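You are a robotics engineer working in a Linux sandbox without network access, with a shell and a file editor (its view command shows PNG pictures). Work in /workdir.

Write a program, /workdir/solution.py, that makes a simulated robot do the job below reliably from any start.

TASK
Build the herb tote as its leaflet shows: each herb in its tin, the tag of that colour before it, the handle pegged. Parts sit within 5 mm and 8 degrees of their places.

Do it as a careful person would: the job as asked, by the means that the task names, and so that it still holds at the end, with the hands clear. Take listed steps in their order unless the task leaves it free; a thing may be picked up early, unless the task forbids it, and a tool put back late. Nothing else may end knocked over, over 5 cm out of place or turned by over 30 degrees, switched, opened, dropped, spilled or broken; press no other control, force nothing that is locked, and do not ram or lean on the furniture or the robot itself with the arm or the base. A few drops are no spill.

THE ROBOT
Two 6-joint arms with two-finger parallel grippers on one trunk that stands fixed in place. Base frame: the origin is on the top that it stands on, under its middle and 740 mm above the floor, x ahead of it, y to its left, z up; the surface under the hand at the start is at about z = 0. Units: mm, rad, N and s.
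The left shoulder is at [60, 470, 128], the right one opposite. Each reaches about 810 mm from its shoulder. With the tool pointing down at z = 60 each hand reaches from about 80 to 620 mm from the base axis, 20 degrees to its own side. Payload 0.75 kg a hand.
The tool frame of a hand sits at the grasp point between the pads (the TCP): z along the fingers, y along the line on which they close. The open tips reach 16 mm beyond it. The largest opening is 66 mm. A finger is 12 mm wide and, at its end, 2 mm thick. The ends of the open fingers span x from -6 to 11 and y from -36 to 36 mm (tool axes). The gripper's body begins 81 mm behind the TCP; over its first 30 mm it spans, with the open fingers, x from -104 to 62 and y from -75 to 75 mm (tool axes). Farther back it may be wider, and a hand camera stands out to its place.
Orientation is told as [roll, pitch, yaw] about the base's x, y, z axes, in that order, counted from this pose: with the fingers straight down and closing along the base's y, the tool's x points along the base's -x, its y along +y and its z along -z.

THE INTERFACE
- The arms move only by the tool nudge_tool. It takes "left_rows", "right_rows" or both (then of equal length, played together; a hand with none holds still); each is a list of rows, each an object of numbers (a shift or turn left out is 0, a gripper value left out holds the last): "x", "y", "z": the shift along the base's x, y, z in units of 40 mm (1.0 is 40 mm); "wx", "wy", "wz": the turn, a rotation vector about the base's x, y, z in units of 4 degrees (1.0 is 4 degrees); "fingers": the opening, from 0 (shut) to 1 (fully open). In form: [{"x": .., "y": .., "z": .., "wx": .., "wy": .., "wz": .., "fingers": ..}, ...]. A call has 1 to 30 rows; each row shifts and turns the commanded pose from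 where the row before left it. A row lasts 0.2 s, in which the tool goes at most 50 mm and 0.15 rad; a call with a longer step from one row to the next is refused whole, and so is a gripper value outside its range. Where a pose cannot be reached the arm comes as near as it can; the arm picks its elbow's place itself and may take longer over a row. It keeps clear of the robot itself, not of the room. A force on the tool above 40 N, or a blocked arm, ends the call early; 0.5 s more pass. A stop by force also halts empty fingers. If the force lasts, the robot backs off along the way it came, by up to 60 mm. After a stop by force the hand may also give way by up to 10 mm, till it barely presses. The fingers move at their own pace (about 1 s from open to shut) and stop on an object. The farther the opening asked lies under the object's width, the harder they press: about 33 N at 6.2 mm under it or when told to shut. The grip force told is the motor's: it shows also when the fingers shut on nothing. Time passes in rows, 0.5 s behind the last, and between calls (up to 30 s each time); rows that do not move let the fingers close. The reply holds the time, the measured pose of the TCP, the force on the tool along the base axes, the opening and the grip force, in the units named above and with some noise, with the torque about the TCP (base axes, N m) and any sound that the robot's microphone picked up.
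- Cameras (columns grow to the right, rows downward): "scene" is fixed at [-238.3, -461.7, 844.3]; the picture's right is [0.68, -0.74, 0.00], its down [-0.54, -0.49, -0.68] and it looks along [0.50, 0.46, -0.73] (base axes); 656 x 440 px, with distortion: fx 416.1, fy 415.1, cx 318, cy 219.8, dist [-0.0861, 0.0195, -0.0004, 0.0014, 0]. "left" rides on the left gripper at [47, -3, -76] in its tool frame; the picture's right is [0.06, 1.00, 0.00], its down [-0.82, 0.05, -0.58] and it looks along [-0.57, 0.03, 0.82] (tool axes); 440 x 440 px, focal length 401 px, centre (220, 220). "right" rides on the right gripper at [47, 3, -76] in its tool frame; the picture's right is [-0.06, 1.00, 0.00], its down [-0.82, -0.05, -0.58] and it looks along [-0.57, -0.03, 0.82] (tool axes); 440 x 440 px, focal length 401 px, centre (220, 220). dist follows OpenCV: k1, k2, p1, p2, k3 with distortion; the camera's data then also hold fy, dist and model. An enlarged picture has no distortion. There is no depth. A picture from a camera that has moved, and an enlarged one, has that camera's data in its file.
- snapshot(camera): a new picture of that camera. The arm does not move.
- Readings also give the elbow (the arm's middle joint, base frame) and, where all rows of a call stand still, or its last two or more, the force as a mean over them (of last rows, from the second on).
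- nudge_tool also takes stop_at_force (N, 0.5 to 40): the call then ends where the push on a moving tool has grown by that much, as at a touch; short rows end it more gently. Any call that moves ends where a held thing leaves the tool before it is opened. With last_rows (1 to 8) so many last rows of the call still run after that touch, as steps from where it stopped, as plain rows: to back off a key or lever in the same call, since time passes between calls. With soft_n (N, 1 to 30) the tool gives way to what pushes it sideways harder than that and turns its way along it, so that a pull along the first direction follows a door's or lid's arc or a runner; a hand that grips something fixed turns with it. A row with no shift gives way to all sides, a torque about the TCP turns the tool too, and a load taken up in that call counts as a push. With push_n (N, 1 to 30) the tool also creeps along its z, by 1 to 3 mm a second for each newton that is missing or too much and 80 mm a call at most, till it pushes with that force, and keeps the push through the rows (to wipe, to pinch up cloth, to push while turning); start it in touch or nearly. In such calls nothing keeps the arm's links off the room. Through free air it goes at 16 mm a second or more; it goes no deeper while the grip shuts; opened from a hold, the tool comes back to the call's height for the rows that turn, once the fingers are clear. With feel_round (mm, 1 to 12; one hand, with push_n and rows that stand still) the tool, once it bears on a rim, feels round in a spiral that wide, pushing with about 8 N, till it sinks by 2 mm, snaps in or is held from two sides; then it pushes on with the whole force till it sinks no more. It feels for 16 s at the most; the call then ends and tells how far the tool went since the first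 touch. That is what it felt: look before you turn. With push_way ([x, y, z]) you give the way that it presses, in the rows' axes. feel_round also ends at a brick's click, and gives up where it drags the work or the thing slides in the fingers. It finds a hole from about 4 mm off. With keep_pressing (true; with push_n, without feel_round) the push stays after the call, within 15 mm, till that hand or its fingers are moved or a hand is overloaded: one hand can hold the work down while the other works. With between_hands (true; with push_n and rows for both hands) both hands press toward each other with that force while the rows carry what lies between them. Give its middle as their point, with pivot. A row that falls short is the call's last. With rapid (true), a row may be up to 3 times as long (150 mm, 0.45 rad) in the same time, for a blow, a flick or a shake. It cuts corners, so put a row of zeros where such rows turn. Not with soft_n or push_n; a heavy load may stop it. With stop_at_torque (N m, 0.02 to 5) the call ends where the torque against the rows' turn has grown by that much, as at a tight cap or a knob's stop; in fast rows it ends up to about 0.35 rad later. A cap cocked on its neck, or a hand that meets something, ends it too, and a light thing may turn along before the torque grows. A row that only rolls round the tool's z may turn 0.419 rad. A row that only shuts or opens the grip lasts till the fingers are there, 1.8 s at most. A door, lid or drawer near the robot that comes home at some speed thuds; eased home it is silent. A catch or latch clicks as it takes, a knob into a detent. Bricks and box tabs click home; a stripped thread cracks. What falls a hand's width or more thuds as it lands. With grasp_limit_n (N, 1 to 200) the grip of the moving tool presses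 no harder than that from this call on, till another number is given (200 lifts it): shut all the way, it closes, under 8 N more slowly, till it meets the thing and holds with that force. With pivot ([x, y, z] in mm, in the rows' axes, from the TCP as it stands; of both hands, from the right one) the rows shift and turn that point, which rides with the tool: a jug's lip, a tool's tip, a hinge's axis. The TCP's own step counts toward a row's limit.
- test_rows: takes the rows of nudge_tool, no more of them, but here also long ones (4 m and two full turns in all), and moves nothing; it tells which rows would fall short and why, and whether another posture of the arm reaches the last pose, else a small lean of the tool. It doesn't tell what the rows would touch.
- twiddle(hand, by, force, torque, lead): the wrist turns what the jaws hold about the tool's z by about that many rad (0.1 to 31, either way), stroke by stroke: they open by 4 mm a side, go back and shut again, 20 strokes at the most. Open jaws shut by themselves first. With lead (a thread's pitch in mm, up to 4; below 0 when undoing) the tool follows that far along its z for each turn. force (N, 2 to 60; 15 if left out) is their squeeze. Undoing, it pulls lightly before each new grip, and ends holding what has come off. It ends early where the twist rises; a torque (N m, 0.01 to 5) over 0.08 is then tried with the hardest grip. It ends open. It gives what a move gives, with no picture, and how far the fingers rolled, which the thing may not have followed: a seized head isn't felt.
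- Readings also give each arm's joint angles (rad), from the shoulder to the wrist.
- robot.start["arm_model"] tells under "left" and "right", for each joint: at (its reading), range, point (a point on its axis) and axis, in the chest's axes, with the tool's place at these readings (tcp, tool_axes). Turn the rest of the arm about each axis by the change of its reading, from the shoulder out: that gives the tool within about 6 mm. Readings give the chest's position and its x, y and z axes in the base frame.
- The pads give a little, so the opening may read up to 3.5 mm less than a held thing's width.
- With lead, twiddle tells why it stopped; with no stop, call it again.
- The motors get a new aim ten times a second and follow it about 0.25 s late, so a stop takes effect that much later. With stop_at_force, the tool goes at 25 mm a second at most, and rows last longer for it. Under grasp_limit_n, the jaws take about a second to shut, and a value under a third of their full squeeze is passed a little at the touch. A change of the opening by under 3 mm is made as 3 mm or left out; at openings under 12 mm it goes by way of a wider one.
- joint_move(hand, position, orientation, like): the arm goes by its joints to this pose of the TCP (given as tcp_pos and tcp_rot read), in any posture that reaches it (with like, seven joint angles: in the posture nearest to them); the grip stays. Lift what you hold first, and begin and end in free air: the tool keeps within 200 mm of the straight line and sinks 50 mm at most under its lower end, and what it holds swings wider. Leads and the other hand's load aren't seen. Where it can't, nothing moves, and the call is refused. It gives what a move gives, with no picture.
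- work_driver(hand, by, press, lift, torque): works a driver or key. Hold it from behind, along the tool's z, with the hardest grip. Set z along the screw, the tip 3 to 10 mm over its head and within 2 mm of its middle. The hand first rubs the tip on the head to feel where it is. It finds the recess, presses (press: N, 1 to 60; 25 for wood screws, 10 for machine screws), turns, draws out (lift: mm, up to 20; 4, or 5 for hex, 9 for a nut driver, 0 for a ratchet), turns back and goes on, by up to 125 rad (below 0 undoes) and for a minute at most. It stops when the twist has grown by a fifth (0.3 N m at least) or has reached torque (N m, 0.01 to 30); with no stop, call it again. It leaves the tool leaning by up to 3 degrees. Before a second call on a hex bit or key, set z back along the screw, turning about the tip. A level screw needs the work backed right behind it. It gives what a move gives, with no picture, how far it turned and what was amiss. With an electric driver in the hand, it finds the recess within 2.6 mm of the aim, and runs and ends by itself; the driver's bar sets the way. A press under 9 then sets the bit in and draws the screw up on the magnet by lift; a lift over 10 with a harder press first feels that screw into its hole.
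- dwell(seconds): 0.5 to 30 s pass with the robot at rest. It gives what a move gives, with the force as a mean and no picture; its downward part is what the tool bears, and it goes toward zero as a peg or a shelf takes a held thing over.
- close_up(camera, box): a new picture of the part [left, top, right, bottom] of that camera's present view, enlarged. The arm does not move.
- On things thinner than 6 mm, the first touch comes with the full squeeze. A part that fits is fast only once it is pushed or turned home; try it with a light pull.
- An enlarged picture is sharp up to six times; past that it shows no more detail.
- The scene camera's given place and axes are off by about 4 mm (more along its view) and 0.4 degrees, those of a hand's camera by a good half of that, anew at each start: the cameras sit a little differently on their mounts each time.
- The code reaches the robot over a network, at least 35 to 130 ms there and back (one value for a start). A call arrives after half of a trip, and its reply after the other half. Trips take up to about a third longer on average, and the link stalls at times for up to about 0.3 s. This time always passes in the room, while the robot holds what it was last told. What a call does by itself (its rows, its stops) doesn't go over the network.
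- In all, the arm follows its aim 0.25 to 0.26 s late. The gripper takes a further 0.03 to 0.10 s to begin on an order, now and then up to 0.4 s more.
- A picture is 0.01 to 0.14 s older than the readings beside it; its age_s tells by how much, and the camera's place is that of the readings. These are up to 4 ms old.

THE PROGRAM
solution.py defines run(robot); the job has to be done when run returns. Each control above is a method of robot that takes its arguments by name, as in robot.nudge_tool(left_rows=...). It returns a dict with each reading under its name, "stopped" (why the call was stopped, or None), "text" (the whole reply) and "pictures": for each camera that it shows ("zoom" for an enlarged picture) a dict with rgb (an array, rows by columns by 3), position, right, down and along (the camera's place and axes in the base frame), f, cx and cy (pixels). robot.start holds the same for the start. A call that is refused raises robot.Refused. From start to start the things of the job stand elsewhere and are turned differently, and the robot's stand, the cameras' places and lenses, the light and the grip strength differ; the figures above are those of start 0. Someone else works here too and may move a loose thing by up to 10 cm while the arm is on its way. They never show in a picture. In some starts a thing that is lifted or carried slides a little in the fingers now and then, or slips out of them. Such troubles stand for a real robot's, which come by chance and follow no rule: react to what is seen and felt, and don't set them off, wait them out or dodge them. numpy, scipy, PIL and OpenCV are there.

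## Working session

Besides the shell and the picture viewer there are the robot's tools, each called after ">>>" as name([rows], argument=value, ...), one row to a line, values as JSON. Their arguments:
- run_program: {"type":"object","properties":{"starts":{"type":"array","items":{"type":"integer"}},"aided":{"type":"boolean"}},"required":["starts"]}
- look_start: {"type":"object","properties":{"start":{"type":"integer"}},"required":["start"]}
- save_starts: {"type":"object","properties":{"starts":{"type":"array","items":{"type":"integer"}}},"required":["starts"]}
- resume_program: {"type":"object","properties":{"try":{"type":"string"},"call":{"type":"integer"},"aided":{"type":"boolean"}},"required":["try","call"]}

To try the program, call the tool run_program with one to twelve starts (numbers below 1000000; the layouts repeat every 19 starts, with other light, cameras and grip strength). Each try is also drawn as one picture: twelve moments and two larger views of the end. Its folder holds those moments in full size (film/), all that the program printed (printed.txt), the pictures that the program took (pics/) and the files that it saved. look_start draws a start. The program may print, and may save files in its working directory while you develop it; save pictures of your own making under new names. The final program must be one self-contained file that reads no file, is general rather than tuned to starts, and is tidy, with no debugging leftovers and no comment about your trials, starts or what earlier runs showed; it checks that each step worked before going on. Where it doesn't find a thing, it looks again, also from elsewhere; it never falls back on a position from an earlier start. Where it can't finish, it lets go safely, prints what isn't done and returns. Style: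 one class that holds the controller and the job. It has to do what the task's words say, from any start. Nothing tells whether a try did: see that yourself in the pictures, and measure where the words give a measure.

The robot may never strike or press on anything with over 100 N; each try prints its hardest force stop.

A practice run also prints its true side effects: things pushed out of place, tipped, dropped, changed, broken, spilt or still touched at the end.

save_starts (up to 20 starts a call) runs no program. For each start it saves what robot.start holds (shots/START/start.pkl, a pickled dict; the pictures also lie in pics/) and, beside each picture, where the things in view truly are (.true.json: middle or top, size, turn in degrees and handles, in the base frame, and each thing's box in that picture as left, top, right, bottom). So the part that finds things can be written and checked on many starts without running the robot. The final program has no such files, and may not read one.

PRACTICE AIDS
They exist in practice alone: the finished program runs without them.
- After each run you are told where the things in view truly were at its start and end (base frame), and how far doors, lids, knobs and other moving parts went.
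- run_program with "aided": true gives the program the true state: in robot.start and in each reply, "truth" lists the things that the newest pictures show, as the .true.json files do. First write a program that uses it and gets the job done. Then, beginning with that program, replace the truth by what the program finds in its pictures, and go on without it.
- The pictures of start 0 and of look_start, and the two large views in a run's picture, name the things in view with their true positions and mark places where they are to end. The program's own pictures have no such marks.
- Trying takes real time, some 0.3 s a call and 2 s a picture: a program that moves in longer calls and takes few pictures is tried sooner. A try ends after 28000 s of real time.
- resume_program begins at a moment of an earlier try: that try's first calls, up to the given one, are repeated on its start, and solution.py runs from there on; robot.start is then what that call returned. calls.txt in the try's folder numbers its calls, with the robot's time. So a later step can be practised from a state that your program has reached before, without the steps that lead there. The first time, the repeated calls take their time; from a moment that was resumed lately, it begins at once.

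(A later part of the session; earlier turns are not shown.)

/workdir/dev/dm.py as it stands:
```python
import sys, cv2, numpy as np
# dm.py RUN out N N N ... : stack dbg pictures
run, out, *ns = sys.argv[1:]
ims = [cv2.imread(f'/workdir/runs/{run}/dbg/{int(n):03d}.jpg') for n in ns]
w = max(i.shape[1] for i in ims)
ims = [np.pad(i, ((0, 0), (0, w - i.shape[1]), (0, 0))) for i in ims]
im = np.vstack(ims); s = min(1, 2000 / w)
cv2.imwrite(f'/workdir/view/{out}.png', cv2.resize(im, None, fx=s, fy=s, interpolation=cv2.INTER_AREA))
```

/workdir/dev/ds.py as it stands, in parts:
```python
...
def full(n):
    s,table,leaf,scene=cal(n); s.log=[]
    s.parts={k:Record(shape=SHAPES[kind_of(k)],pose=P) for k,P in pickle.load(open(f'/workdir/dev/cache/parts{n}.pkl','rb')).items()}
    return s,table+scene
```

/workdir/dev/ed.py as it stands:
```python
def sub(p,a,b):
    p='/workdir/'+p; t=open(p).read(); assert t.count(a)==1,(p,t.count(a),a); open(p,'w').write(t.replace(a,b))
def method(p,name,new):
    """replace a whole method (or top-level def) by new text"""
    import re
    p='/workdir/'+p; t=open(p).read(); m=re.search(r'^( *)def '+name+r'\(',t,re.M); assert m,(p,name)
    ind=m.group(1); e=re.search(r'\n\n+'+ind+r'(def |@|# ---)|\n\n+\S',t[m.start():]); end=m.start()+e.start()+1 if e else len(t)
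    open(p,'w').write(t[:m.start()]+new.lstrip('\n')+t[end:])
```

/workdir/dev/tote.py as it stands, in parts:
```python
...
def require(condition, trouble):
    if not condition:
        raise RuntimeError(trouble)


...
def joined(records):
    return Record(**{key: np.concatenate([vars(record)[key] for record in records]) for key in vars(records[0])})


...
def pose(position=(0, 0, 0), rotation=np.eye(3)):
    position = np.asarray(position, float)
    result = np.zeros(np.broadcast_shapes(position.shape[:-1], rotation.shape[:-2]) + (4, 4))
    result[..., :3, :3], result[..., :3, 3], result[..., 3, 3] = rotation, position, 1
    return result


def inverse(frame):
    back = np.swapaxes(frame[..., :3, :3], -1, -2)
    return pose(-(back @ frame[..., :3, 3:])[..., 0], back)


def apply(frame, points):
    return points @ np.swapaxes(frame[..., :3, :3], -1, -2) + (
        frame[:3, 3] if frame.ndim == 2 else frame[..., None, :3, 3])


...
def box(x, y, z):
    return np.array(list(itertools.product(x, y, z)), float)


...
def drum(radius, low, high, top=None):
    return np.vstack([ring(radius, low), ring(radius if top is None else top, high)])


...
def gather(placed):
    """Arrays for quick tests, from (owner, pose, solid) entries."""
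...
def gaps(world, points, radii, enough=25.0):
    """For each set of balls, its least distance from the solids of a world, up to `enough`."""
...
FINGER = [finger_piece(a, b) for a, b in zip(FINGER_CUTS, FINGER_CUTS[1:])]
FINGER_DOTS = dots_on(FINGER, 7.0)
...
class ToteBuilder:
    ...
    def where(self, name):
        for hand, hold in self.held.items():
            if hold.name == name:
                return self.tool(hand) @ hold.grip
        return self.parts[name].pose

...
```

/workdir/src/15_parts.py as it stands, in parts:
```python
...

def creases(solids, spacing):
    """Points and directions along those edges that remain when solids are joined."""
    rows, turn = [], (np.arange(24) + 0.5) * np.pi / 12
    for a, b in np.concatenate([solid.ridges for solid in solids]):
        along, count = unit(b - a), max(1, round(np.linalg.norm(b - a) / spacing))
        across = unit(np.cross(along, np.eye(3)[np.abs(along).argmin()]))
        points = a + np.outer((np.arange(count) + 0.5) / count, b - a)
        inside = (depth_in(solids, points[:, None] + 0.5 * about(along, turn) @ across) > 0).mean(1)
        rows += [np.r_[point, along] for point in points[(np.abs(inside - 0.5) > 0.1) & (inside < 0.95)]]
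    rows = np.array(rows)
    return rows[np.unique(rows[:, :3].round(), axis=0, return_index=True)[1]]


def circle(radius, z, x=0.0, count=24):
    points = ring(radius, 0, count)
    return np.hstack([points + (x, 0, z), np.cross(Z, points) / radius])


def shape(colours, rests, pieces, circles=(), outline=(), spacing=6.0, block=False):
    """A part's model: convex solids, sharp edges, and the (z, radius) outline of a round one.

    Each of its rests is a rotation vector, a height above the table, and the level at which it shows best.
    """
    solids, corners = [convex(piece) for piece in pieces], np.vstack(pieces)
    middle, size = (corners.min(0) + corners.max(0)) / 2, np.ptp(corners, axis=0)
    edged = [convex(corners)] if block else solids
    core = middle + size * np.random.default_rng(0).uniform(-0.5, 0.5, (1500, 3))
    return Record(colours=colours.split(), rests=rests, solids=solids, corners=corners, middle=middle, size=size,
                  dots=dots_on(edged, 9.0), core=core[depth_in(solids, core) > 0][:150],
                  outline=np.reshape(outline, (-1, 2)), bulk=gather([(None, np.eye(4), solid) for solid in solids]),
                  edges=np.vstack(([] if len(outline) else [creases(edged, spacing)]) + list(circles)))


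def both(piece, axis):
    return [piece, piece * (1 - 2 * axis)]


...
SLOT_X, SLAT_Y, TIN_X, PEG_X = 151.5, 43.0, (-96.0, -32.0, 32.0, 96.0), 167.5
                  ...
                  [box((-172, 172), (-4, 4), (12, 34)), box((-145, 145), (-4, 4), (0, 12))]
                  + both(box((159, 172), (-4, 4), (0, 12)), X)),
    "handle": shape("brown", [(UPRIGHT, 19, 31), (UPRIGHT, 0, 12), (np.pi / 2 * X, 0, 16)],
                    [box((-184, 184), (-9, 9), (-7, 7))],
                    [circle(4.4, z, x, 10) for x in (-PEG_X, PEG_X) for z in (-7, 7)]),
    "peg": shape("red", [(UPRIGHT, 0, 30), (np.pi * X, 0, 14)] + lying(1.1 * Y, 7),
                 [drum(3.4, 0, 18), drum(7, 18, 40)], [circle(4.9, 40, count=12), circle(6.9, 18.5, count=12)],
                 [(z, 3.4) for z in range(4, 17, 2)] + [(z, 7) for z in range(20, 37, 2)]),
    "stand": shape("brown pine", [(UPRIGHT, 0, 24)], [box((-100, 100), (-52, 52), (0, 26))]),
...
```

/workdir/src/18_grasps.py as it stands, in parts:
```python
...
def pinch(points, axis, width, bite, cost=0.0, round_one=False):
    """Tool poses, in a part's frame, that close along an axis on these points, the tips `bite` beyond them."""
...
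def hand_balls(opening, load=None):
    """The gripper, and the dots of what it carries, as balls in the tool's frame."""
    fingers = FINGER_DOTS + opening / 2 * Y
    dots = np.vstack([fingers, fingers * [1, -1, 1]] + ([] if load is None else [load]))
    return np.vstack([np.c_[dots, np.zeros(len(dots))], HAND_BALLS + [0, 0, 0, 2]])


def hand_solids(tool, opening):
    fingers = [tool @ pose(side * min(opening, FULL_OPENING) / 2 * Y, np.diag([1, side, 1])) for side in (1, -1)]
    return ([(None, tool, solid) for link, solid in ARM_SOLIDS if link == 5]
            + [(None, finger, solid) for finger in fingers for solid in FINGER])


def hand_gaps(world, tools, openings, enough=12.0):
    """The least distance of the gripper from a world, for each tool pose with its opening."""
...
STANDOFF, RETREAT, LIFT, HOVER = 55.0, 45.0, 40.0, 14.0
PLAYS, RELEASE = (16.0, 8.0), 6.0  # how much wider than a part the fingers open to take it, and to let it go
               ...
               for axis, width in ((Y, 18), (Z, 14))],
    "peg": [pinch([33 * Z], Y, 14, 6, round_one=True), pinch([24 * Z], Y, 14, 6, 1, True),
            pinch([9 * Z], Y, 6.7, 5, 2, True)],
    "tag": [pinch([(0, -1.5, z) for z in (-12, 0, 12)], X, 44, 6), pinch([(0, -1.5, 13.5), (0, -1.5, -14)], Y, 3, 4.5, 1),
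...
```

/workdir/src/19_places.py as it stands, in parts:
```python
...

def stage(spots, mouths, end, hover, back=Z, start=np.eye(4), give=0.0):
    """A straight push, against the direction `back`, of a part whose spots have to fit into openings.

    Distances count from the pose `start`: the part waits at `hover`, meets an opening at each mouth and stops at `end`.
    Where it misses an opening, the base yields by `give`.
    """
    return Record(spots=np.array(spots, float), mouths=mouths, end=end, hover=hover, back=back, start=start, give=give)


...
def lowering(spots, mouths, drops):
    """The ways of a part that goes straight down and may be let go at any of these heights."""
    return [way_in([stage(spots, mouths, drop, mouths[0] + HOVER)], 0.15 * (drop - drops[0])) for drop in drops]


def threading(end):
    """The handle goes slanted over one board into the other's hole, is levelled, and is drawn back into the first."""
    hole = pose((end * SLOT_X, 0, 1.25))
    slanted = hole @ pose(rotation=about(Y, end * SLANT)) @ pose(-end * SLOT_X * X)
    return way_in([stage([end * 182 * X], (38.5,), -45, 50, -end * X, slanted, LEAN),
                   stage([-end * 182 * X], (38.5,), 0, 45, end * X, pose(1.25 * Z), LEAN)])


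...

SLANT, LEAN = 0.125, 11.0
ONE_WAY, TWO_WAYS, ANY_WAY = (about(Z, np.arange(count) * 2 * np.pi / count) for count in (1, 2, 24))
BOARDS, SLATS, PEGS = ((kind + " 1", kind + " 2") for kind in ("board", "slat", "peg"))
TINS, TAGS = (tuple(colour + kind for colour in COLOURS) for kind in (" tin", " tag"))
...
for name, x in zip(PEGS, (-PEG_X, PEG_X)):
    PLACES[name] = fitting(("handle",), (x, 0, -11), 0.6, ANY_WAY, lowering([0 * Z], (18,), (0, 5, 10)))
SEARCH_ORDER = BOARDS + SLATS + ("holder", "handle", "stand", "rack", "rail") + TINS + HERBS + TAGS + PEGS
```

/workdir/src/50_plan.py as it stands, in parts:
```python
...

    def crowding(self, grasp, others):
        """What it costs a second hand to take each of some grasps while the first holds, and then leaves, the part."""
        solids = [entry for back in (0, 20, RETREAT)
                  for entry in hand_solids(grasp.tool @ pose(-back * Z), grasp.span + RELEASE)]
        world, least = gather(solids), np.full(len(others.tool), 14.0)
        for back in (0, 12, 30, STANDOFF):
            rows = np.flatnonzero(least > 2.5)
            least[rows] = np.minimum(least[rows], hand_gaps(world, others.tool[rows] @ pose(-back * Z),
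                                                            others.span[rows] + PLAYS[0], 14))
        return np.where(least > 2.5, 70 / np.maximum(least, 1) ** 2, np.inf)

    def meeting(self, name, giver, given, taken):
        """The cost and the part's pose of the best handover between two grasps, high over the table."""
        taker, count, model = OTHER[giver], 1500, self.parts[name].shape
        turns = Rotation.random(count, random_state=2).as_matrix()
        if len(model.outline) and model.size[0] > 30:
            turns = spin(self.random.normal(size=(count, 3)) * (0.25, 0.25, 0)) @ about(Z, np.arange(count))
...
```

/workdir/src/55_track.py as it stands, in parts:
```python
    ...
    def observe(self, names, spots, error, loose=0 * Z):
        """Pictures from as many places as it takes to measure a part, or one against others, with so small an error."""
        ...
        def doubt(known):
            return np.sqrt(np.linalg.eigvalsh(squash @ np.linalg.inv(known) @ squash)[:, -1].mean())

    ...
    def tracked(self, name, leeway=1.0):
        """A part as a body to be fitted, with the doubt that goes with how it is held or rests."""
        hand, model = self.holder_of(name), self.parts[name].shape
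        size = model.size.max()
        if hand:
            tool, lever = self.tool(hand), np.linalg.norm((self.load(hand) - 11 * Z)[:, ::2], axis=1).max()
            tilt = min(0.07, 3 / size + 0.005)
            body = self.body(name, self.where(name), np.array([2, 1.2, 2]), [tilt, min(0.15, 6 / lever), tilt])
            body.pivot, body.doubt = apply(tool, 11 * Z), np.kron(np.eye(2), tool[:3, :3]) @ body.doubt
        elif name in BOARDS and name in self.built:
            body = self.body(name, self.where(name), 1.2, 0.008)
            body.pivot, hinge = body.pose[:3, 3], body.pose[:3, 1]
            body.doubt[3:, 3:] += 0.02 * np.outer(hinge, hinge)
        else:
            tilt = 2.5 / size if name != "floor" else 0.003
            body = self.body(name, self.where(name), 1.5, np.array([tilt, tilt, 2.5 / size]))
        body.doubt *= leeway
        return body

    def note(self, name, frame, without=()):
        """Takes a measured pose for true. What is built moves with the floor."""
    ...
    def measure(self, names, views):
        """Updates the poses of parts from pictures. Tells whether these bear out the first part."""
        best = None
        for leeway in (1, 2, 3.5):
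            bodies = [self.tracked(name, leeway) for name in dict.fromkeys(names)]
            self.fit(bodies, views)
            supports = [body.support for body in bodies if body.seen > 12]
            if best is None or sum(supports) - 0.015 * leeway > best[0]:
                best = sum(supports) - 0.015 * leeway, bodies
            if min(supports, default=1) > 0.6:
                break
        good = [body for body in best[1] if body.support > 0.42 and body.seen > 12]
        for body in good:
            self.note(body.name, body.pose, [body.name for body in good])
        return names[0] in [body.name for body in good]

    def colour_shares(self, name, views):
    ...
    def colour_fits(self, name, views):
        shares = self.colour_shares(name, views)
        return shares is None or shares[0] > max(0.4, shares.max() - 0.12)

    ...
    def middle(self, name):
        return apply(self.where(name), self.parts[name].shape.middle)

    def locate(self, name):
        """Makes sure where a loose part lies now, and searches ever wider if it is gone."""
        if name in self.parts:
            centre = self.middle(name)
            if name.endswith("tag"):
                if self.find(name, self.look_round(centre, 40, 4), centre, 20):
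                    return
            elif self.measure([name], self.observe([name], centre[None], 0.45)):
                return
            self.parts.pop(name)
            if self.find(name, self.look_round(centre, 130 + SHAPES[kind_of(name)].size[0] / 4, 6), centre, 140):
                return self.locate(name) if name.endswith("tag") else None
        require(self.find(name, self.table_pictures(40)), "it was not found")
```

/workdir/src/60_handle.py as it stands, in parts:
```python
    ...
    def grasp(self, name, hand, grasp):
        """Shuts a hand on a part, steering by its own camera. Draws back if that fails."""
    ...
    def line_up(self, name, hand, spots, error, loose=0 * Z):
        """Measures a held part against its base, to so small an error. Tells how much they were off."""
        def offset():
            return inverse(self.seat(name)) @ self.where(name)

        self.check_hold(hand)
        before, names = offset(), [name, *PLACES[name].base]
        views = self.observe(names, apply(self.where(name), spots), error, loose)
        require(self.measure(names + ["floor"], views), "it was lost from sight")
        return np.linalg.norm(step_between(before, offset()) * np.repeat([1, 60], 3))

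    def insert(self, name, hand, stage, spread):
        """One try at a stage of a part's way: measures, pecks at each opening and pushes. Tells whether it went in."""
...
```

View /workdir/view/a.png

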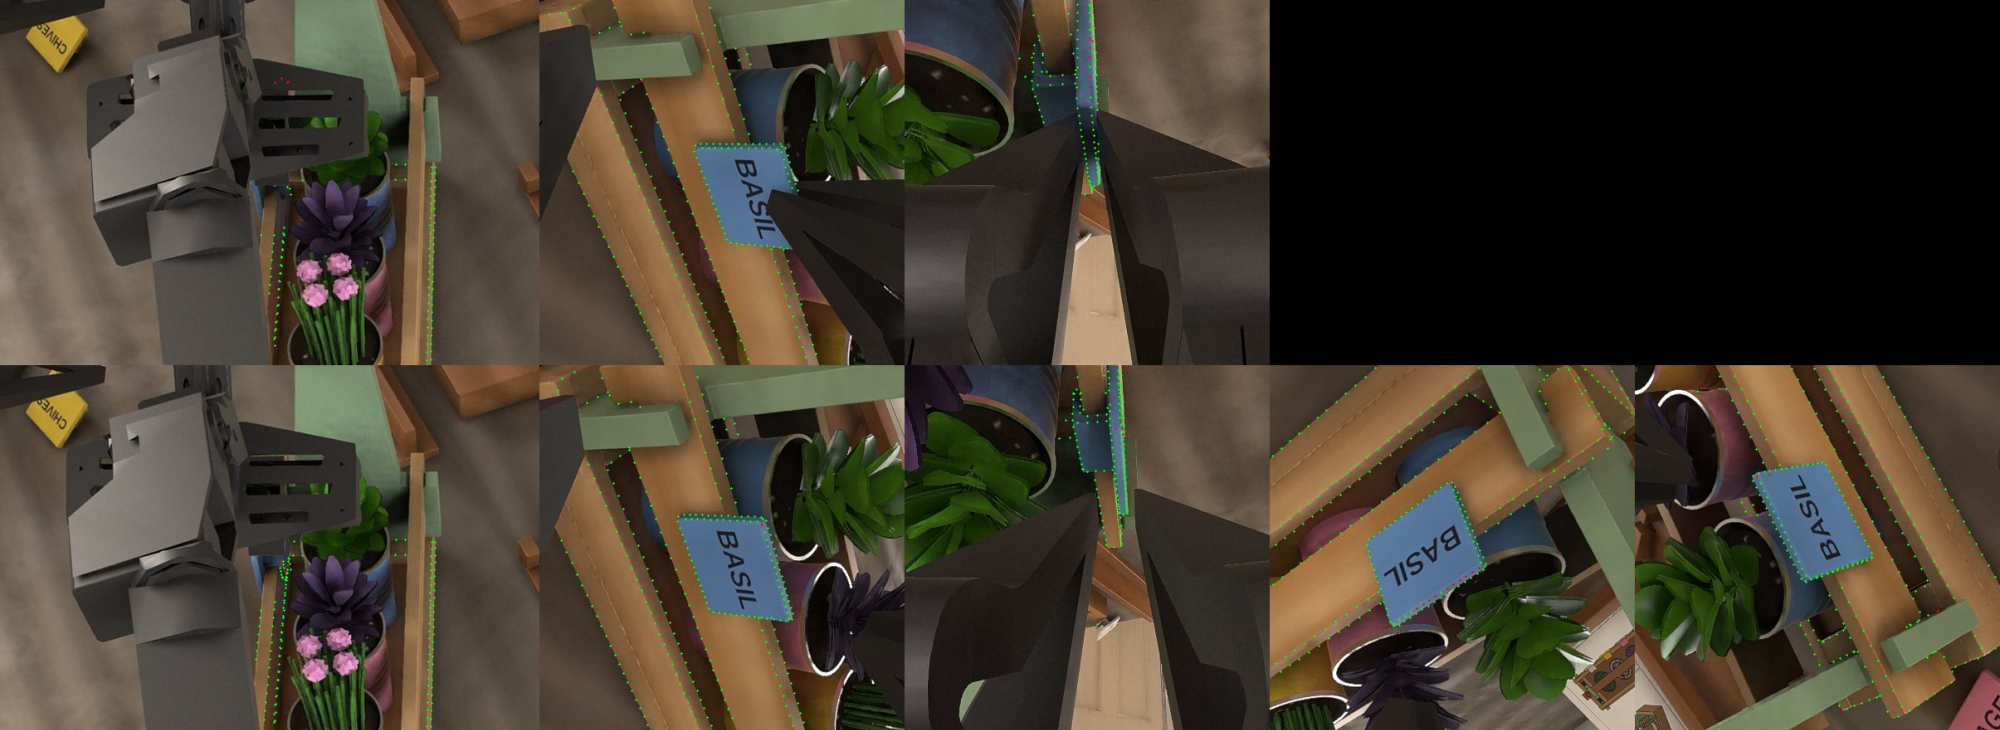

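```bash
cd /workdir; python3 dev/dm.py 020_start29 a 195 197 198 203
```

```text
(no output)
```

View /workdir/view/a.png

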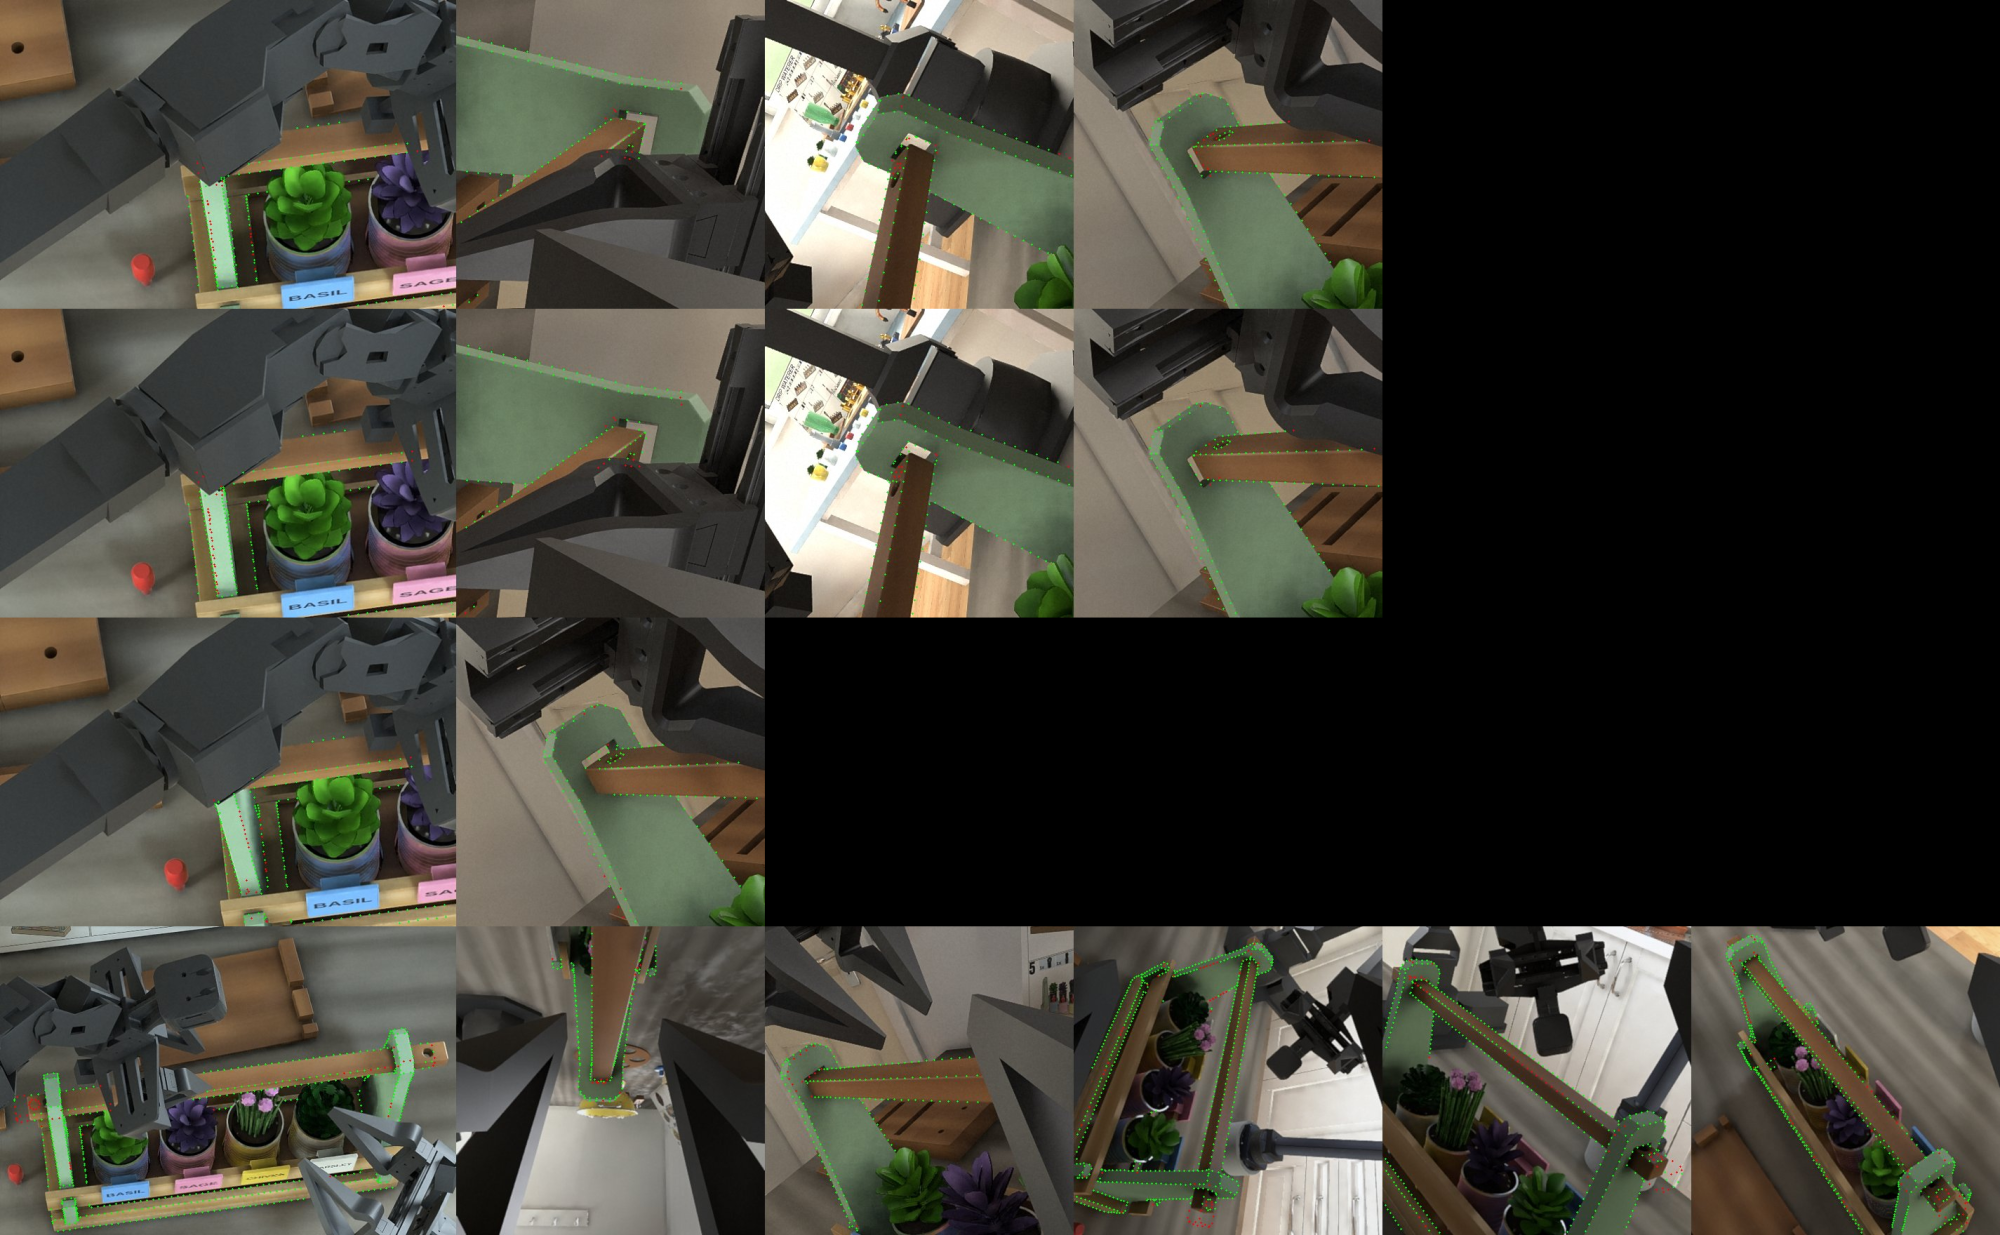

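```bash
cd /workdir; grep -h -E 'TROUBLE' runs/0{17,18,19,20}_*/log.txt | sed -E 's/^ *[0-9]+ +[0-9]+ +//' | sort | uniq -c | sort -rn | head -30; grep -E 'find (holder|board|slat|.* tin|basil|sage|chives|parsley|handle|peg)' runs/0{17,18,19,20}_*/log.txt | awk '$2>230' | sed -E 's/ +/ /g' | head -20; sed -n 95,207p src/45_find.py
```

```text
      8 TROUBLE peg 1 it did not come to rest in its place
      7 TROUBLE parsley it has moved
      4 TROUBLE peg 1 no way to hold it was found
      4 TROUBLE holder it was not found
      4 TROUBLE handle it was not found
      4 TROUBLE blue tag it was not found
      3 TROUBLE sage it did not come to rest in its place
      3 TROUBLE peg 2 the fingers missed it
      3 TROUBLE peg 2 it did not come to rest in its place
      3 TROUBLE parsley it was not found
      3 TROUBLE parsley it did not come to rest in its place
      3 TROUBLE chives it was not found
      3 TROUBLE chives it did not come to rest in its place
      3 TROUBLE basil it did not come to rest in its place
      2 TROUBLE sage it was not found
      2 TROUBLE peg 1 it would not go in
      2 TROUBLE no free way was found
      2 TROUBLE holder it was lost from sight
      2 TROUBLE basil no way to hold it was found
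      1 TROUBLE slat 2 it slipped out of the fingers
      1 TROUBLE slat 1 it sat badly in the fingers
      1 TROUBLE slat 1 it did not come to rest in its place
      1 TROUBLE sage no way to hold it was found
      1 TROUBLE peg 2 no way to hold it was found
      1 TROUBLE peg 2 no free way was found
      1 TROUBLE peg 2 it was lost from sight
      1 TROUBLE it has moved
      1 TROUBLE handle it did not come to rest in its place
      1 TROUBLE board 1 no free way was found
      1 TROUBLE blue tag it did not come to rest in its place
runs/019_start22/log.txt: 238 56 find holder = False
runs/019_start22/log.txt: 312 59 find holder = False
runs/019_start22/log.txt: 384 62 find holder = False
runs/019_start22/log.txt: 454 65 find holder = False
runs/019_start22/log.txt: 523 68 find holder = False
runs/019_start27/log.txt: 573 73 find white tin = True
runs/019_start27/log.txt: 871 95 find basil = False
runs/019_start27/log.txt: 949 104 find basil = False
runs/019_start27/log.txt: 966 107 find sage = False
runs/019_start31/log.txt: 677 80 find chives = True
runs/019_start31/log.txt: 813 91 find basil = False
runs/019_start31/log.txt: 892 99 find basil = True
runs/019_start31/log.txt: 913 103 find sage = False
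runs/019_start31/log.txt: 983 112 find sage = False
runs/019_start36/log.txt: 827 88 find basil = True
runs/019_start36/log.txt: 849 93 find sage = False
runs/019_start36/log.txt: 923 102 find sage = True
runs/019_start36/log.txt: 945 106 find chives = False
        while len(found) < (4 if radius > 80 else 12) and best.max() > max(0.08, 0.25 * found[0][0] if found else 0):
            cell = np.array(np.unravel_index(best.argmax(), best.shape)[::-1])
            facing = about(Z, yaws[cell[1], cell[0]]) @ turn
            frame = pose(np.r_[low + CELL * cell, lift - corners[:, 2].min()], facing) @ pose(-model.middle)
            cover, claimed = best.max(), cv2.convexHull(np.int32((apply(frame, model.corners)[:, :2] - low) / CELL))
            if self.overlap(model, frame, worlds[0]) < 0.45:
                found.append((cover, frame))
                cv2.polylines(cv2.fillConvexPoly(best, claimed, -1.0), [claimed], True, -1.0, 5)
            cv2.circle(best, cell.tolist(), 3, -1.0, -1)
        return found

    @staticmethod
    def overlap(model, frame, world):
        """The share of a part that would lie inside other things."""
        return (gaps(world, apply(frame, model.core)[:, None], 0) < -0.5).mean()

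    def body(self, name, frame, shift, turn):
        """A part to be fitted, with the likely errors of its pose along and about the base's axes."""
        model = SHAPES[kind_of(name)]
        return Record(name=name, model=model, pose=frame, pivot=apply(frame, model.middle),
                      doubt=np.diag(np.r_[np.broadcast_to(shift, 3), np.broadcast_to(turn, 3)]))

    def outline_reach(self, model, middle, views, worlds):
        """How far a small part's colour reaches from its middle in each picture, in sixteen directions."""
        ways, rows = ring(1, 0, 16)[:, :2], []
        for view, world in zip(views, worlds):
            scale, centre = view.focal / max(apply(inverse(view.pose), middle)[2], 1), self.project(view, middle)
            if not ((centre > 0) & (centre < view.size)).all() or hidden(world, view.pose[:3, 3], middle[None]):
                continue
            blobs = cv2.connectedComponents(cv2.morphologyEx(self.shows(view, model.colours), cv2.MORPH_OPEN,
                                                             np.ones((3, 3))))[1]
            spots = np.argwhere(blobs)[:, ::-1]
            away, blobs = np.linalg.norm(spots - centre, axis=1) / scale, blobs[spots[:, 1], spots[:, 0]]
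            spots = spots[np.isin(blobs, blobs[away < 15]) & (away < 42)]
            if len(spots) > 150 * scale ** 2:
                rows.append((view, centre, scale, ((spots - centre) @ ways.T).max(0) / scale))
        return ways, rows

    def tumbled(self, model, middle, views, worlds):
        """The poses that best give a small part, which may lie any way, the outlines seen."""
        ways, rows = self.outline_reach(model, middle, views, worlds)
        if len(rows) < 2:
            return []
        corners = model.corners[ConvexHull(model.corners).vertices] - model.middle
        slopes = np.vstack([ways @ view.pose[:3, :2].T for view, *_ in rows])
        turns, shift = Rotation.random(2500, random_state=1).as_matrix(), np.zeros((2500, 3))
        for shake in (0.1, 0.05, 0):
            points = (middle + shift)[:, None] + corners @ turns.transpose(0, 2, 1)
            miss = np.hstack([reach - ((self.project(view, points) - centre) @ ways.T).max(1) / scale
                              for view, centre, scale, reach in rows])
            for _ in range(3):
                weight = 1 / (1 + (np.minimum(miss, 0) / 3) ** 2)
                step = np.linalg.solve(np.einsum("nk,ka,kb->nab", weight, slopes, slopes, optimize=True) + 0.1 * np.eye(3),
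                                       ((weight * miss) @ slopes)[..., None])[..., 0]
                shift, miss = shift + step, miss - step @ slopes.T
            order = np.argsort((np.log1p(miss ** 2) * np.where(miss > 0, 2, 1)).mean(1))[:300]
            alike = np.einsum("aij,bij->ab", turns[order], turns[order]) > 2.8
            order = order[~np.tril(alike, -1).any(1)][:12]
            leaders = pose(middle + shift[order], turns[order]) @ pose(-model.middle)
            turns = spin(shake * self.random.normal(size=(40 * len(order), 3))) @ np.repeat(turns[order], 40, 0)
            shift = np.repeat(shift[order], 40, 0)
        return leaders[:6]

    def lettering(self, frame, views, worlds):
        """How much darker a tag's face is where its name should be than just below that."""
        band, shades = box(np.linspace(-11, 11, 23), (-TAG_THICKNESS,), (2, 3, 4, 5)), [0]
        for view, world in zip(views, worlds):
            eye, spots = view.pose[:3, 3], apply(frame, np.vstack([band, band * [1, 1, -1]]))
            pixels = self.project(view, spots).round().astype(int)
            if (unit(spots[0] - eye) @ frame[:3, 1] > 0.3 and ((pixels > 0) & (pixels < view.size)).all()
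                    and not hidden(world, eye, spots).any()):
                upper, lower = self.tones(view)[pixels[:, 1], pixels[:, 0], 0].reshape(2, -1).mean(1)
                shades.append(lower - upper)
        return np.mean(shades)

    def search(self, name, views, area=(TABLE_LOW, TABLE_HIGH)):
        """The best fit of a part that rests somewhere in an area, or None."""
        model, best, tag = SHAPES[kind_of(name)], None, name.endswith("tag")
        worlds = [self.blockers(view, [name]) for view in views]
        for rest in model.rests:
            for cover, seen_at in self.sightings(model, rest, views, worlds, area):
                for frame in self.tumbled(model, apply(seen_at, model.middle), views, worlds) if tag else [seen_at]:
                    doubt = (1.5, 0.08) if tag else ((4, 4, 2.5), (0.006, 0.006, 8 / model.size.max()))
                    body = self.body(name, frame, *doubt)
                    if model.size[0] > 150:
                        body.doubt[:3, :3] += 9 * np.outer(frame[:3, 0], frame[:3, 0])
                    self.fit([body], views, [worlds])
                    lettering = self.lettering(body.pose, views, worlds) if tag else 0
                    body.merit = cover * (body.support - 0.3 + 0.5 * lettering) * body.seen / (body.seen + 30)
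                    body.merit -= (max(0, self.overlap(model, body.pose, worlds[0]) - 0.12)
                                   + 0.02 * max(0, -5 - apply(body.pose, model.corners)[:, 2].min()))
                    if best is None or body.merit > best.merit:
                        best = body
                if best and best.merit > 0.15 and best.support > 0.6:
                    return best
            if best and best.merit > 0.11:
                break
        return best if best and best.merit > 0.02 else None

    def strangers(self, views):
        """Boxes round the things on the table that are no part of the kit."""
        worlds, known = [self.blockers(view) for view in views], self.obstacles("left", other_arm=False)
        known.planes[known.high[:, 2] <= 0, :, 3] = 1e6
        solid = self.votes(views, worlds, [*PALETTE, None][2:], 12, TABLE_LOW, TABLE_HIGH) > 0.6
        spots = TABLE_LOW + CELL * np.argwhere(solid)[:, ::-1]
        solid[solid] = gaps(known, np.c_[spots, np.full(len(spots), 12)][:, None], 0, 30) > 25
        count, blobs = cv2.connectedComponents(cv2.morphologyEx(np.uint8(solid), cv2.MORPH_OPEN, np.ones((8, 8))))
        boxes = []
        for number in range(1, count):
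            middle, size, angle = cv2.minAreaRect(np.float32(np.argwhere(blobs == number)[:, ::-1]))
            corners = TABLE_LOW + CELL * cv2.boxPoints((middle, np.add(size, 4), angle))
            boxes.append(convex(np.vstack([np.c_[corners, np.full(4, z)] for z in (0, CLUTTER_HEIGHT)])))
        return boxesgrep: runs/017_*/log.txt: No such file or directory
grep: runs/017_*/log.txt: No such file or directory
```

```bash
cd /workdir; grep -E 'find (holder|board|slat|.* tin|basil|sage|chives|parsley|handle|peg)' runs/020_*/log.txt | awk '$2>230' | sed -E 's/ +/ /g' | head; cat dev/ed.py; sed -n 30,139p src/35_survey.py | grep -n "def level" -A16; sed -n 60,95p src/45_find.py; cat dev/p2.py
```

```text
def sub(p,a,b):
    p='/workdir/'+p; t=open(p).read(); assert t.count(a)==1,(p,t.count(a),a); open(p,'w').write(t.replace(a,b))
def method(p,name,new):
    """replace a whole method (or top-level def) by new text"""
    import re
    p='/workdir/'+p; t=open(p).read(); m=re.search(r'^( *)def '+name+r'\(',t,re.M); assert m,(p,name)
    ind=m.group(1); e=re.search(r'\n\n+'+ind+r'(def |@|# ---)|\n\n+\S',t[m.start():]); end=m.start()+e.start()+1 if e else len(t)
    open(p,'w').write(t[:m.start()]+new.lstrip('\n')+t[end:])
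95:    def level(self, views):
96-        """Shifts each arm and the fixed camera so that all see the tote's floor at one place, flat on the table."""
97-        floor = self.parts["floor"]
98-        across = unit(floor.pose[:3, 1] * [1, 1, 0]) * np.sign(floor.pose[:2, 1] @ floor.pose[:2, 3])
99-        floor.pose = pose(floor.pose[:3, 3] * [1, 1, 0], np.c_[np.cross(across, Z), across, Z])
100-        for camera in self.mount:
101-            own, body = [view for view in views if view.camera == camera], self.body("floor", floor.pose, 2.5, 0.005)
102-            self.fit([body], own)
103-            if body.support > 0.45 and body.seen > 100:
104-                change = floor.pose[:3, 3] - body.pose[:3, 3]
105-                if camera in HANDS:
106-                    self.shoulder[camera] = self.shoulder[camera] + change
107-                else:
108-                    self.mount[camera] = pose(change @ own[0].given[:3, :3]) @ self.mount[camera]
109-        for view in views:
110-            self.place_view(view)
        size = tuple(((high - low) / CELL).astype(int) + 1)
        shown, seen = np.zeros((2,) + size[::-1], np.float32)
        backdrop = gather([("room", np.eye(4), solid) for solid in (self.leaflet, self.wall)])
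        for view, world in zip(views, worlds):
            spots = self.spots_seen(view, 8, z)
            clear = ((spots[..., :2] > low - 20) & (spots[..., :2] < high + 20)).all(-1) & (spots[..., 2] < z + 1)
            if clear.any():
                clear[clear] = ~(hidden(world, view.pose[:3, 3], spots[clear], -1.5)
                                 | hidden(backdrop, view.pose[:3, 3], self.spots_seen(view, 8, 0)[clear], -4))
                weight = cv2.resize(clear.astype(np.float32), view.rgb.shape[1::-1])
                plane = np.c_[CELL * X, CELL * Y, np.r_[low, z] - view.pose[:3, 3]]
                lens = np.c_[view.focal * X, view.focal * Y, np.r_[view.centre, 1]] @ view.pose[:3, :3].T @ plane
                for total, picture in ((shown, weight * self.shows(view, colours)), (seen, weight)):
                    total += cv2.warpPerspective(picture, lens, size, flags=cv2.INTER_LINEAR | cv2.WARP_INVERSE_MAP)
        return shown / (seen + 0.5)

    def sightings(self, model, rest, views, worlds, area):
        """The poses, in one rest and with the middle in an area, at which a part's outline best covers its colour."""
        turn, lift, level = spin(rest[0]), rest[1], rest[2]
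        corners = (model.corners - model.middle) @ turn.T
        radius = np.linalg.norm(corners[:, :2], axis=1).max()
        low, high = np.maximum(area[0] - radius - 16, TABLE_LOW - 40), np.minimum(area[1] + radius + 16, TABLE_HIGH + 40)
        votes = self.votes(views, worlds, model.colours, level, low, high)
        votes = cv2.morphologyEx(votes, cv2.MORPH_CLOSE, np.ones((int(np.ptp(corners, axis=0)[:2].min() / 24) * 2 + 1,) * 2))
        half, round_one = int((radius + 16) / CELL), len(model.outline) and abs(turn[2, 2]) > 0.9
        best, yaws = np.full(votes.shape, -1.0), np.zeros(votes.shape)
        for yaw in np.linspace(0, np.pi, 1 if round_one else int(radius / 2.5), endpoint=False):
            outline = cv2.convexHull(np.int32(16 * ((corners @ about(Z, yaw).T)[:, :2] / CELL + half)))
            inside = cv2.fillConvexPoly(np.zeros((2 * half + 1,) * 2, np.uint8), outline, 1, shift=4)
            away = CELL * cv2.distanceTransform(1 - inside, cv2.DIST_L2, 3)
            around = (away > 4) & (away < 14)
            score = cv2.filter2D(votes, -1, inside / inside.sum() - 0.8 * around / around.sum(), borderType=0)
            yaws[score > best], best = yaw, np.maximum(score, best)
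        spots, found = low + CELL * np.stack(np.indices(votes.shape)[::-1], -1), []
        best[((spots < area[0]) | (spots > area[1])).any(-1)] = -1
        while len(found) < (4 if radius > 80 else 12) and best.max() > max(0.08, 0.25 * found[0][0] if found else 0):
# offline dry run of the whole job: plans and routes, no pictures
from ds import *
import os
def desc(hand,g,P):
    T=P@g.tool; return f"{hand[0]} w{g.width:.0f} at{apply(g.tool,np.array([2.5,0,11])).round().astype(int).tolist()} t{np.degrees(np.arccos(-T[2,2])):.0f}".replace(', ',',')
def setup(n):
    s,*_=cal(n); s.parts,s.room=pickle.load(open(f'/workdir/dev/cache/stock{n}.pkl','rb'))
    if not any(r.corners[:,2].max()>1000 for r in s.room): s.room.append(s.wall)
    for k,p in s.parts.items(): p.shape=SHAPES[kind_of(k)]
    for h in HANDS: s.read[h]=REST[h]-s.offset[h]
    return s
def go(s,h,T):
    q=T if T.ndim==1 else s.solve(h,T); t=time.time(); p=s.route(h,q,s.obstacles(h),hand_balls(s.width[h],s.load(h))); assert p is None or np.allclose(p[-1],q); s.pl.append(0 if p is None else (np.abs(np.diff(np.vstack([s.joints(h),p]),axis=0))@SWING).sum()/(np.abs(q-s.joints(h))@SWING+1e-9)); s.read[h]=q-s.offset[h]; s.rt.append(time.time()-t); return p is not None
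def jump(s,h,T): s.read[h]=s.solve(h,T)-s.offset[h]
def dry(s,name,c,goal):
    bad=''
    for k,(h,g) in enumerate(c.steps):
        if k:
            gv=OTHER[h]; F=c.meetings[k-1]
            if F is None: return bad+'M'
            bad+='m'*(not go(s,gv,F@inverse(s.held[gv].grip)))
        s.width[h]=min(66,g.width+getattr(g,'play',16)); T=s.where(name)@g.tool
        bad+='g'*(not go(s,h,T@pose(-(STANDOFF+g.depth)*Z))); jump(s,h,T); s.width[h]=g.width
        if k:
            s.parts[name].pose=s.where(name); del s.held[gv]; jump(s,gv,s.tool(gv)@pose(-RETREAT*Z))
        s.held[h]=Record(name=name,grip=inverse(g.tool),grasp=g)
        if k: bad+='r'*(not go(s,gv,REST[gv]))
        else: jump(s,h,pose(LIFT*Z)@T)
    cost,(w,t)=s.placings(h,name,s.present_grasp(h),goal); mv=goal.ways[w[0]].moves; T=goal.seats[t[0]]@g.tool; s.way_no=w[0]
    bad+='p'*(not go(s,h,mv[0]@T)); del s.held[h]; s.parts[name].pose=goal.seats[t[0]]; jump(s,h,mv[-1]@T@pose(-(RETREAT+g.depth)*Z)); s.width[h]=g.width+RELEASE
    return bad+'b'*(not go(s,h,REST[h]))
if __name__=='__main__':
  only=os.environ.get('ONLY')
  for n in FULL[int(sys.argv[1])::2] if int(sys.argv[1])<2 else map(int,sys.argv[1:]):
    s=setup(n); row=[]; s.rt=[0]; s.pl=[1]
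    for name in PLACES:
        if name not in s.parts: s.parts[name]=Record(shape=SHAPES[kind_of(name)],pose=s.seat(name)); row.append('   -  '); continue
        if not only or any(o in name for o in only.split(',')):
            t=time.time(); G=s.goal(name); c=s.plan(name,G); t=time.time()-t; P=s.where(name); bad=dry(s,name,c,G) if c else ''; s.held={}
            for h in HANDS: s.read[h]=REST[h]-s.offset[h]
            row.append(f"{c.cost:3.0f}{'abc'[len(c.steps)-1]}{bad.upper():2s}" if c else ' None ')
            if int(sys.argv[1])>1: print(n,f'{name:10s} {t:.1f}s',c and (round(float(c.cost),1),bad,s.way_no,[desc(h,g,P if k==0 else s.seat(name)) for k,(h,g) in enumerate(c.steps)]),flush=True)
        s.parts[name].pose=s.seat(name); s.built.append(name)
    print(f'{n:2d}',''.join(row),f'route max {max(s.rt):.1f} sum {sum(s.rt):.0f} detour {np.mean(s.pl):.1f} {max(s.pl):.1f}',flush=True)
```

```bash
cd /workdir; cp -r src dev/src_020; cat > /tmp/e1.py <<'E'
import sys; sys.path.insert(0,'/workdir/dev')
from ed import *
# models
sub('src/15_parts.py','''def creases(solids, spacing):
    """Points and directions along those edges that remain when solids are joined."""''','''def creases(solids, spacing, least):
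    """Points and directions along those edges that remain when solids are joined; at least so many to an edge."""''')
sub('src/15_parts.py','max(1, round(np.linalg.norm(b - a) / spacing))','max(least, round(np.linalg.norm(b - a) / spacing))')
sub('src/15_parts.py','spacing=6.0, block=False):','spacing=6.0, least=1, block=False):')
sub('src/15_parts.py','creases(edged, spacing)','creases(edged, spacing, least)')
sub('src/15_parts.py','''[circle(4.4, z, x, 10) for x in (-PEG_X, PEG_X) for z in (-7, 7)]),''','''[circle(4.4, z, x, 20) for x in (-PEG_X, PEG_X) for z in (-7, 7)], least=11),''')
sub('src/15_parts.py','''                  + both(box((159, 172), (-4, 4), (0, 12)), X)),''','''                  + both(box((159, 172), (-4, 4), (0, 12)), X), least=4),''')
sub('src/15_parts.py','''[drum(3.4, 0, 18), drum(7, 18, 40)], [circle(4.9, 40, count=12), circle(6.9, 18.5, count=12)],
                 [(z, 3.4) for z in range(4, 17, 2)] + [(z, 7) for z in range(20, 37, 2)]),''','''[drum(3.45, 0, 22), drum(7, 22, 37), drum(7, 37, 40, 5)],
                 [circle(1.8, 0, count=6), circle(6.9, 22, count=16), circle(5, 40, count=16)],
                 [(z, 3.45) for z in range(5, 21, 2)] + [(z, 7) for z in range(23, 37, 2)]),''')
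sub('src/18_grasps.py','''pinch([24 * Z], Y, 14, 6, 1, True),
            pinch([9 * Z], Y, 6.7, 5, 2, True)],''','''pinch([27 * Z], Y, 14, 5, 1, True),
            pinch([12 * Z], Y, 6.9, 5, 2, True)],''')
sub('src/19_places.py','(x, 0, -11), 0.6, ANY_WAY, lowering([0 * Z], (18,), (0, 5, 10)))','(x, 0, -15), 0.6, ANY_WAY, lowering([0 * Z], (22,), (0, 5, 9, 13)))')
sub('src/19_places.py','start=np.eye(4), give=0.0):','start=np.eye(4), board=None):')
sub('src/19_places.py','''    Where it misses an opening, the base yields by `give`.
''','''    An opening in an end board gives way, as that board can lean.
''')
sub('src/19_places.py','start=start, give=give)','start=start, board=board)')
sub('src/19_places.py','-end * X, slanted, LEAN),','-end * X, slanted, BOARDS[end > 0]),')
sub('src/19_places.py','end * X, pose(1.25 * Z), LEAN)])','end * X, pose(1.25 * Z), BOARDS[end < 0])])')
sub('src/19_places.py','SLANT, LEAN = 0.125, 11.0','SLANT, LEAN = 0.125, 9.0  # how the handle is tilted to thread it; how far its holes sway as the boards lean')
# handover check
method('src/50_plan.py','crowding','''
    def crowding(self, grasp, others):
        """What it costs a second hand to take each of some grasps while the first holds, and then leaves, the part."""
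        poses = [(grasp.tool @ pose(-back * Z), grasp.span + RELEASE) for back in (0, 20, RETREAT)] + [(grasp.tool, grasp.width)]
        world, least = gather([entry for each in poses for entry in hand_solids(*each)]), np.full(len(others.tool), 14.0)
        dots = np.vstack([apply(tool, hand_balls(opening)[:2 * len(FINGER_DOTS), :3]) for tool, opening in poses])
        wide = others.span + PLAYS[0]
        for back, openings in [(0, others.width)] + [(back, wide) for back in (0, 12, 30, STANDOFF)]:
            tools, rows = others.tool @ pose(-back * Z), np.flatnonzero(least > 2.5)
            least[rows] = np.minimum(least[rows], hand_gaps(world, tools[rows], openings[rows], 14))
            for opening in np.unique(openings[least > 2.5]) if back == 0 else ():
                rows = np.flatnonzero((least > 2.5) & (openings == opening))
                fingers = gather(hand_solids(np.eye(4), opening)[-2 * len(FINGER):])
                least[rows] = np.minimum(least[rows], gaps(fingers, apply(inverse(tools[rows]), dots), 0, 14))
        return np.where(least > 2.5, 70 / np.maximum(least, 1) ** 2, np.inf)
''')
# tracking
sub('src/55_track.py','body.doubt[3:, 3:] += 0.02 * np.outer(hinge, hinge)','body.doubt[3:, 3:] += 0.028 * np.outer(hinge, hinge)')
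sub('src/55_track.py','''        body.doubt *= leeway
''','''        if name == "handle" or hand and name in SLATS:
            body.doubt[:3, :3] += 3 * np.outer(body.pose[:3, 0], body.pose[:3, 0])
        body.doubt *= leeway
''')
sub('src/55_track.py','"""Updates the poses of parts from pictures. Tells whether these bear out the first part."""','"""Updates the poses of parts from pictures. Gives the names of those that the pictures bear out."""')
sub('src/55_track.py','''        good = [body for body in best[1] if body.support > 0.42 and body.seen > 12]
        for body in good:
            self.note(body.name, body.pose, [body.name for body in good])
        return names[0] in [body.name for body in good]
''','''        good = {body.name: body.pose for body in best[1] if body.support > 0.42 and body.seen > 12}
        for name, frame in good.items():
            self.note(name, frame, good)
        return set(good)
''')
sub('src/55_track.py','shares[0] > max(0.4, shares.max() - 0.12)','shares[0] > max(0.4, 0.7 * shares.max())')
sub('src/55_track.py','''            if name.endswith("tag"):
                if self.find''','''            if name in TAGS and centre[2] < 60:
                if self.find''')
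sub('src/55_track.py','''elif self.measure([name], self.observe([name], centre[None], 0.45)):''','''elif self.measure([name], self.observe([name], self.key_spots(name), 0.45)):''')
sub('src/55_track.py','''return self.locate(name) if name.endswith("tag") else None''','''return self.locate(name) if name in TAGS else None''')
sub('src/55_track.py','''    def locate(self, name):''','''    def key_spots(self, name):
        return apply(self.where(name), np.outer((-PEG_X, PEG_X), X)) if name == "handle" else self.middle(name)[None]

    def locate(self, name):''')
sub('src/60_handle.py','require(self.measure(names + ["floor"], views), "it was lost from sight")','require(name in self.measure(names + ["floor"], views), "it was lost from sight")')
E
python3 /tmp/e1.py; grep -n "self.measure(" src/*.py
```

```text
src/55_track.py:172:            elif self.measure([name], self.observe([name], self.key_spots(name), 0.45)):
src/60_handle.py:75:        require(self.measure([name], self.observe([name], self.middle(name)[None], 0.4)), "it was lost from sight")
src/60_handle.py:137:        require(name in self.measure(names + ["floor"], views), "it was lost from sight")
src/60_handle.py:156:            self.measure([name, *place.base, "floor"], self.glance(self.surroundings(name, apply(self.where(name), stage.spots))))
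src/70_job.py:41:            return self.measure(names[1:] + ["floor"], views) and self.fits(name) and self.colour_fits(name, views)
src/70_job.py:42:        return self.measure(names + ["floor"], views) and self.fits(name)
```

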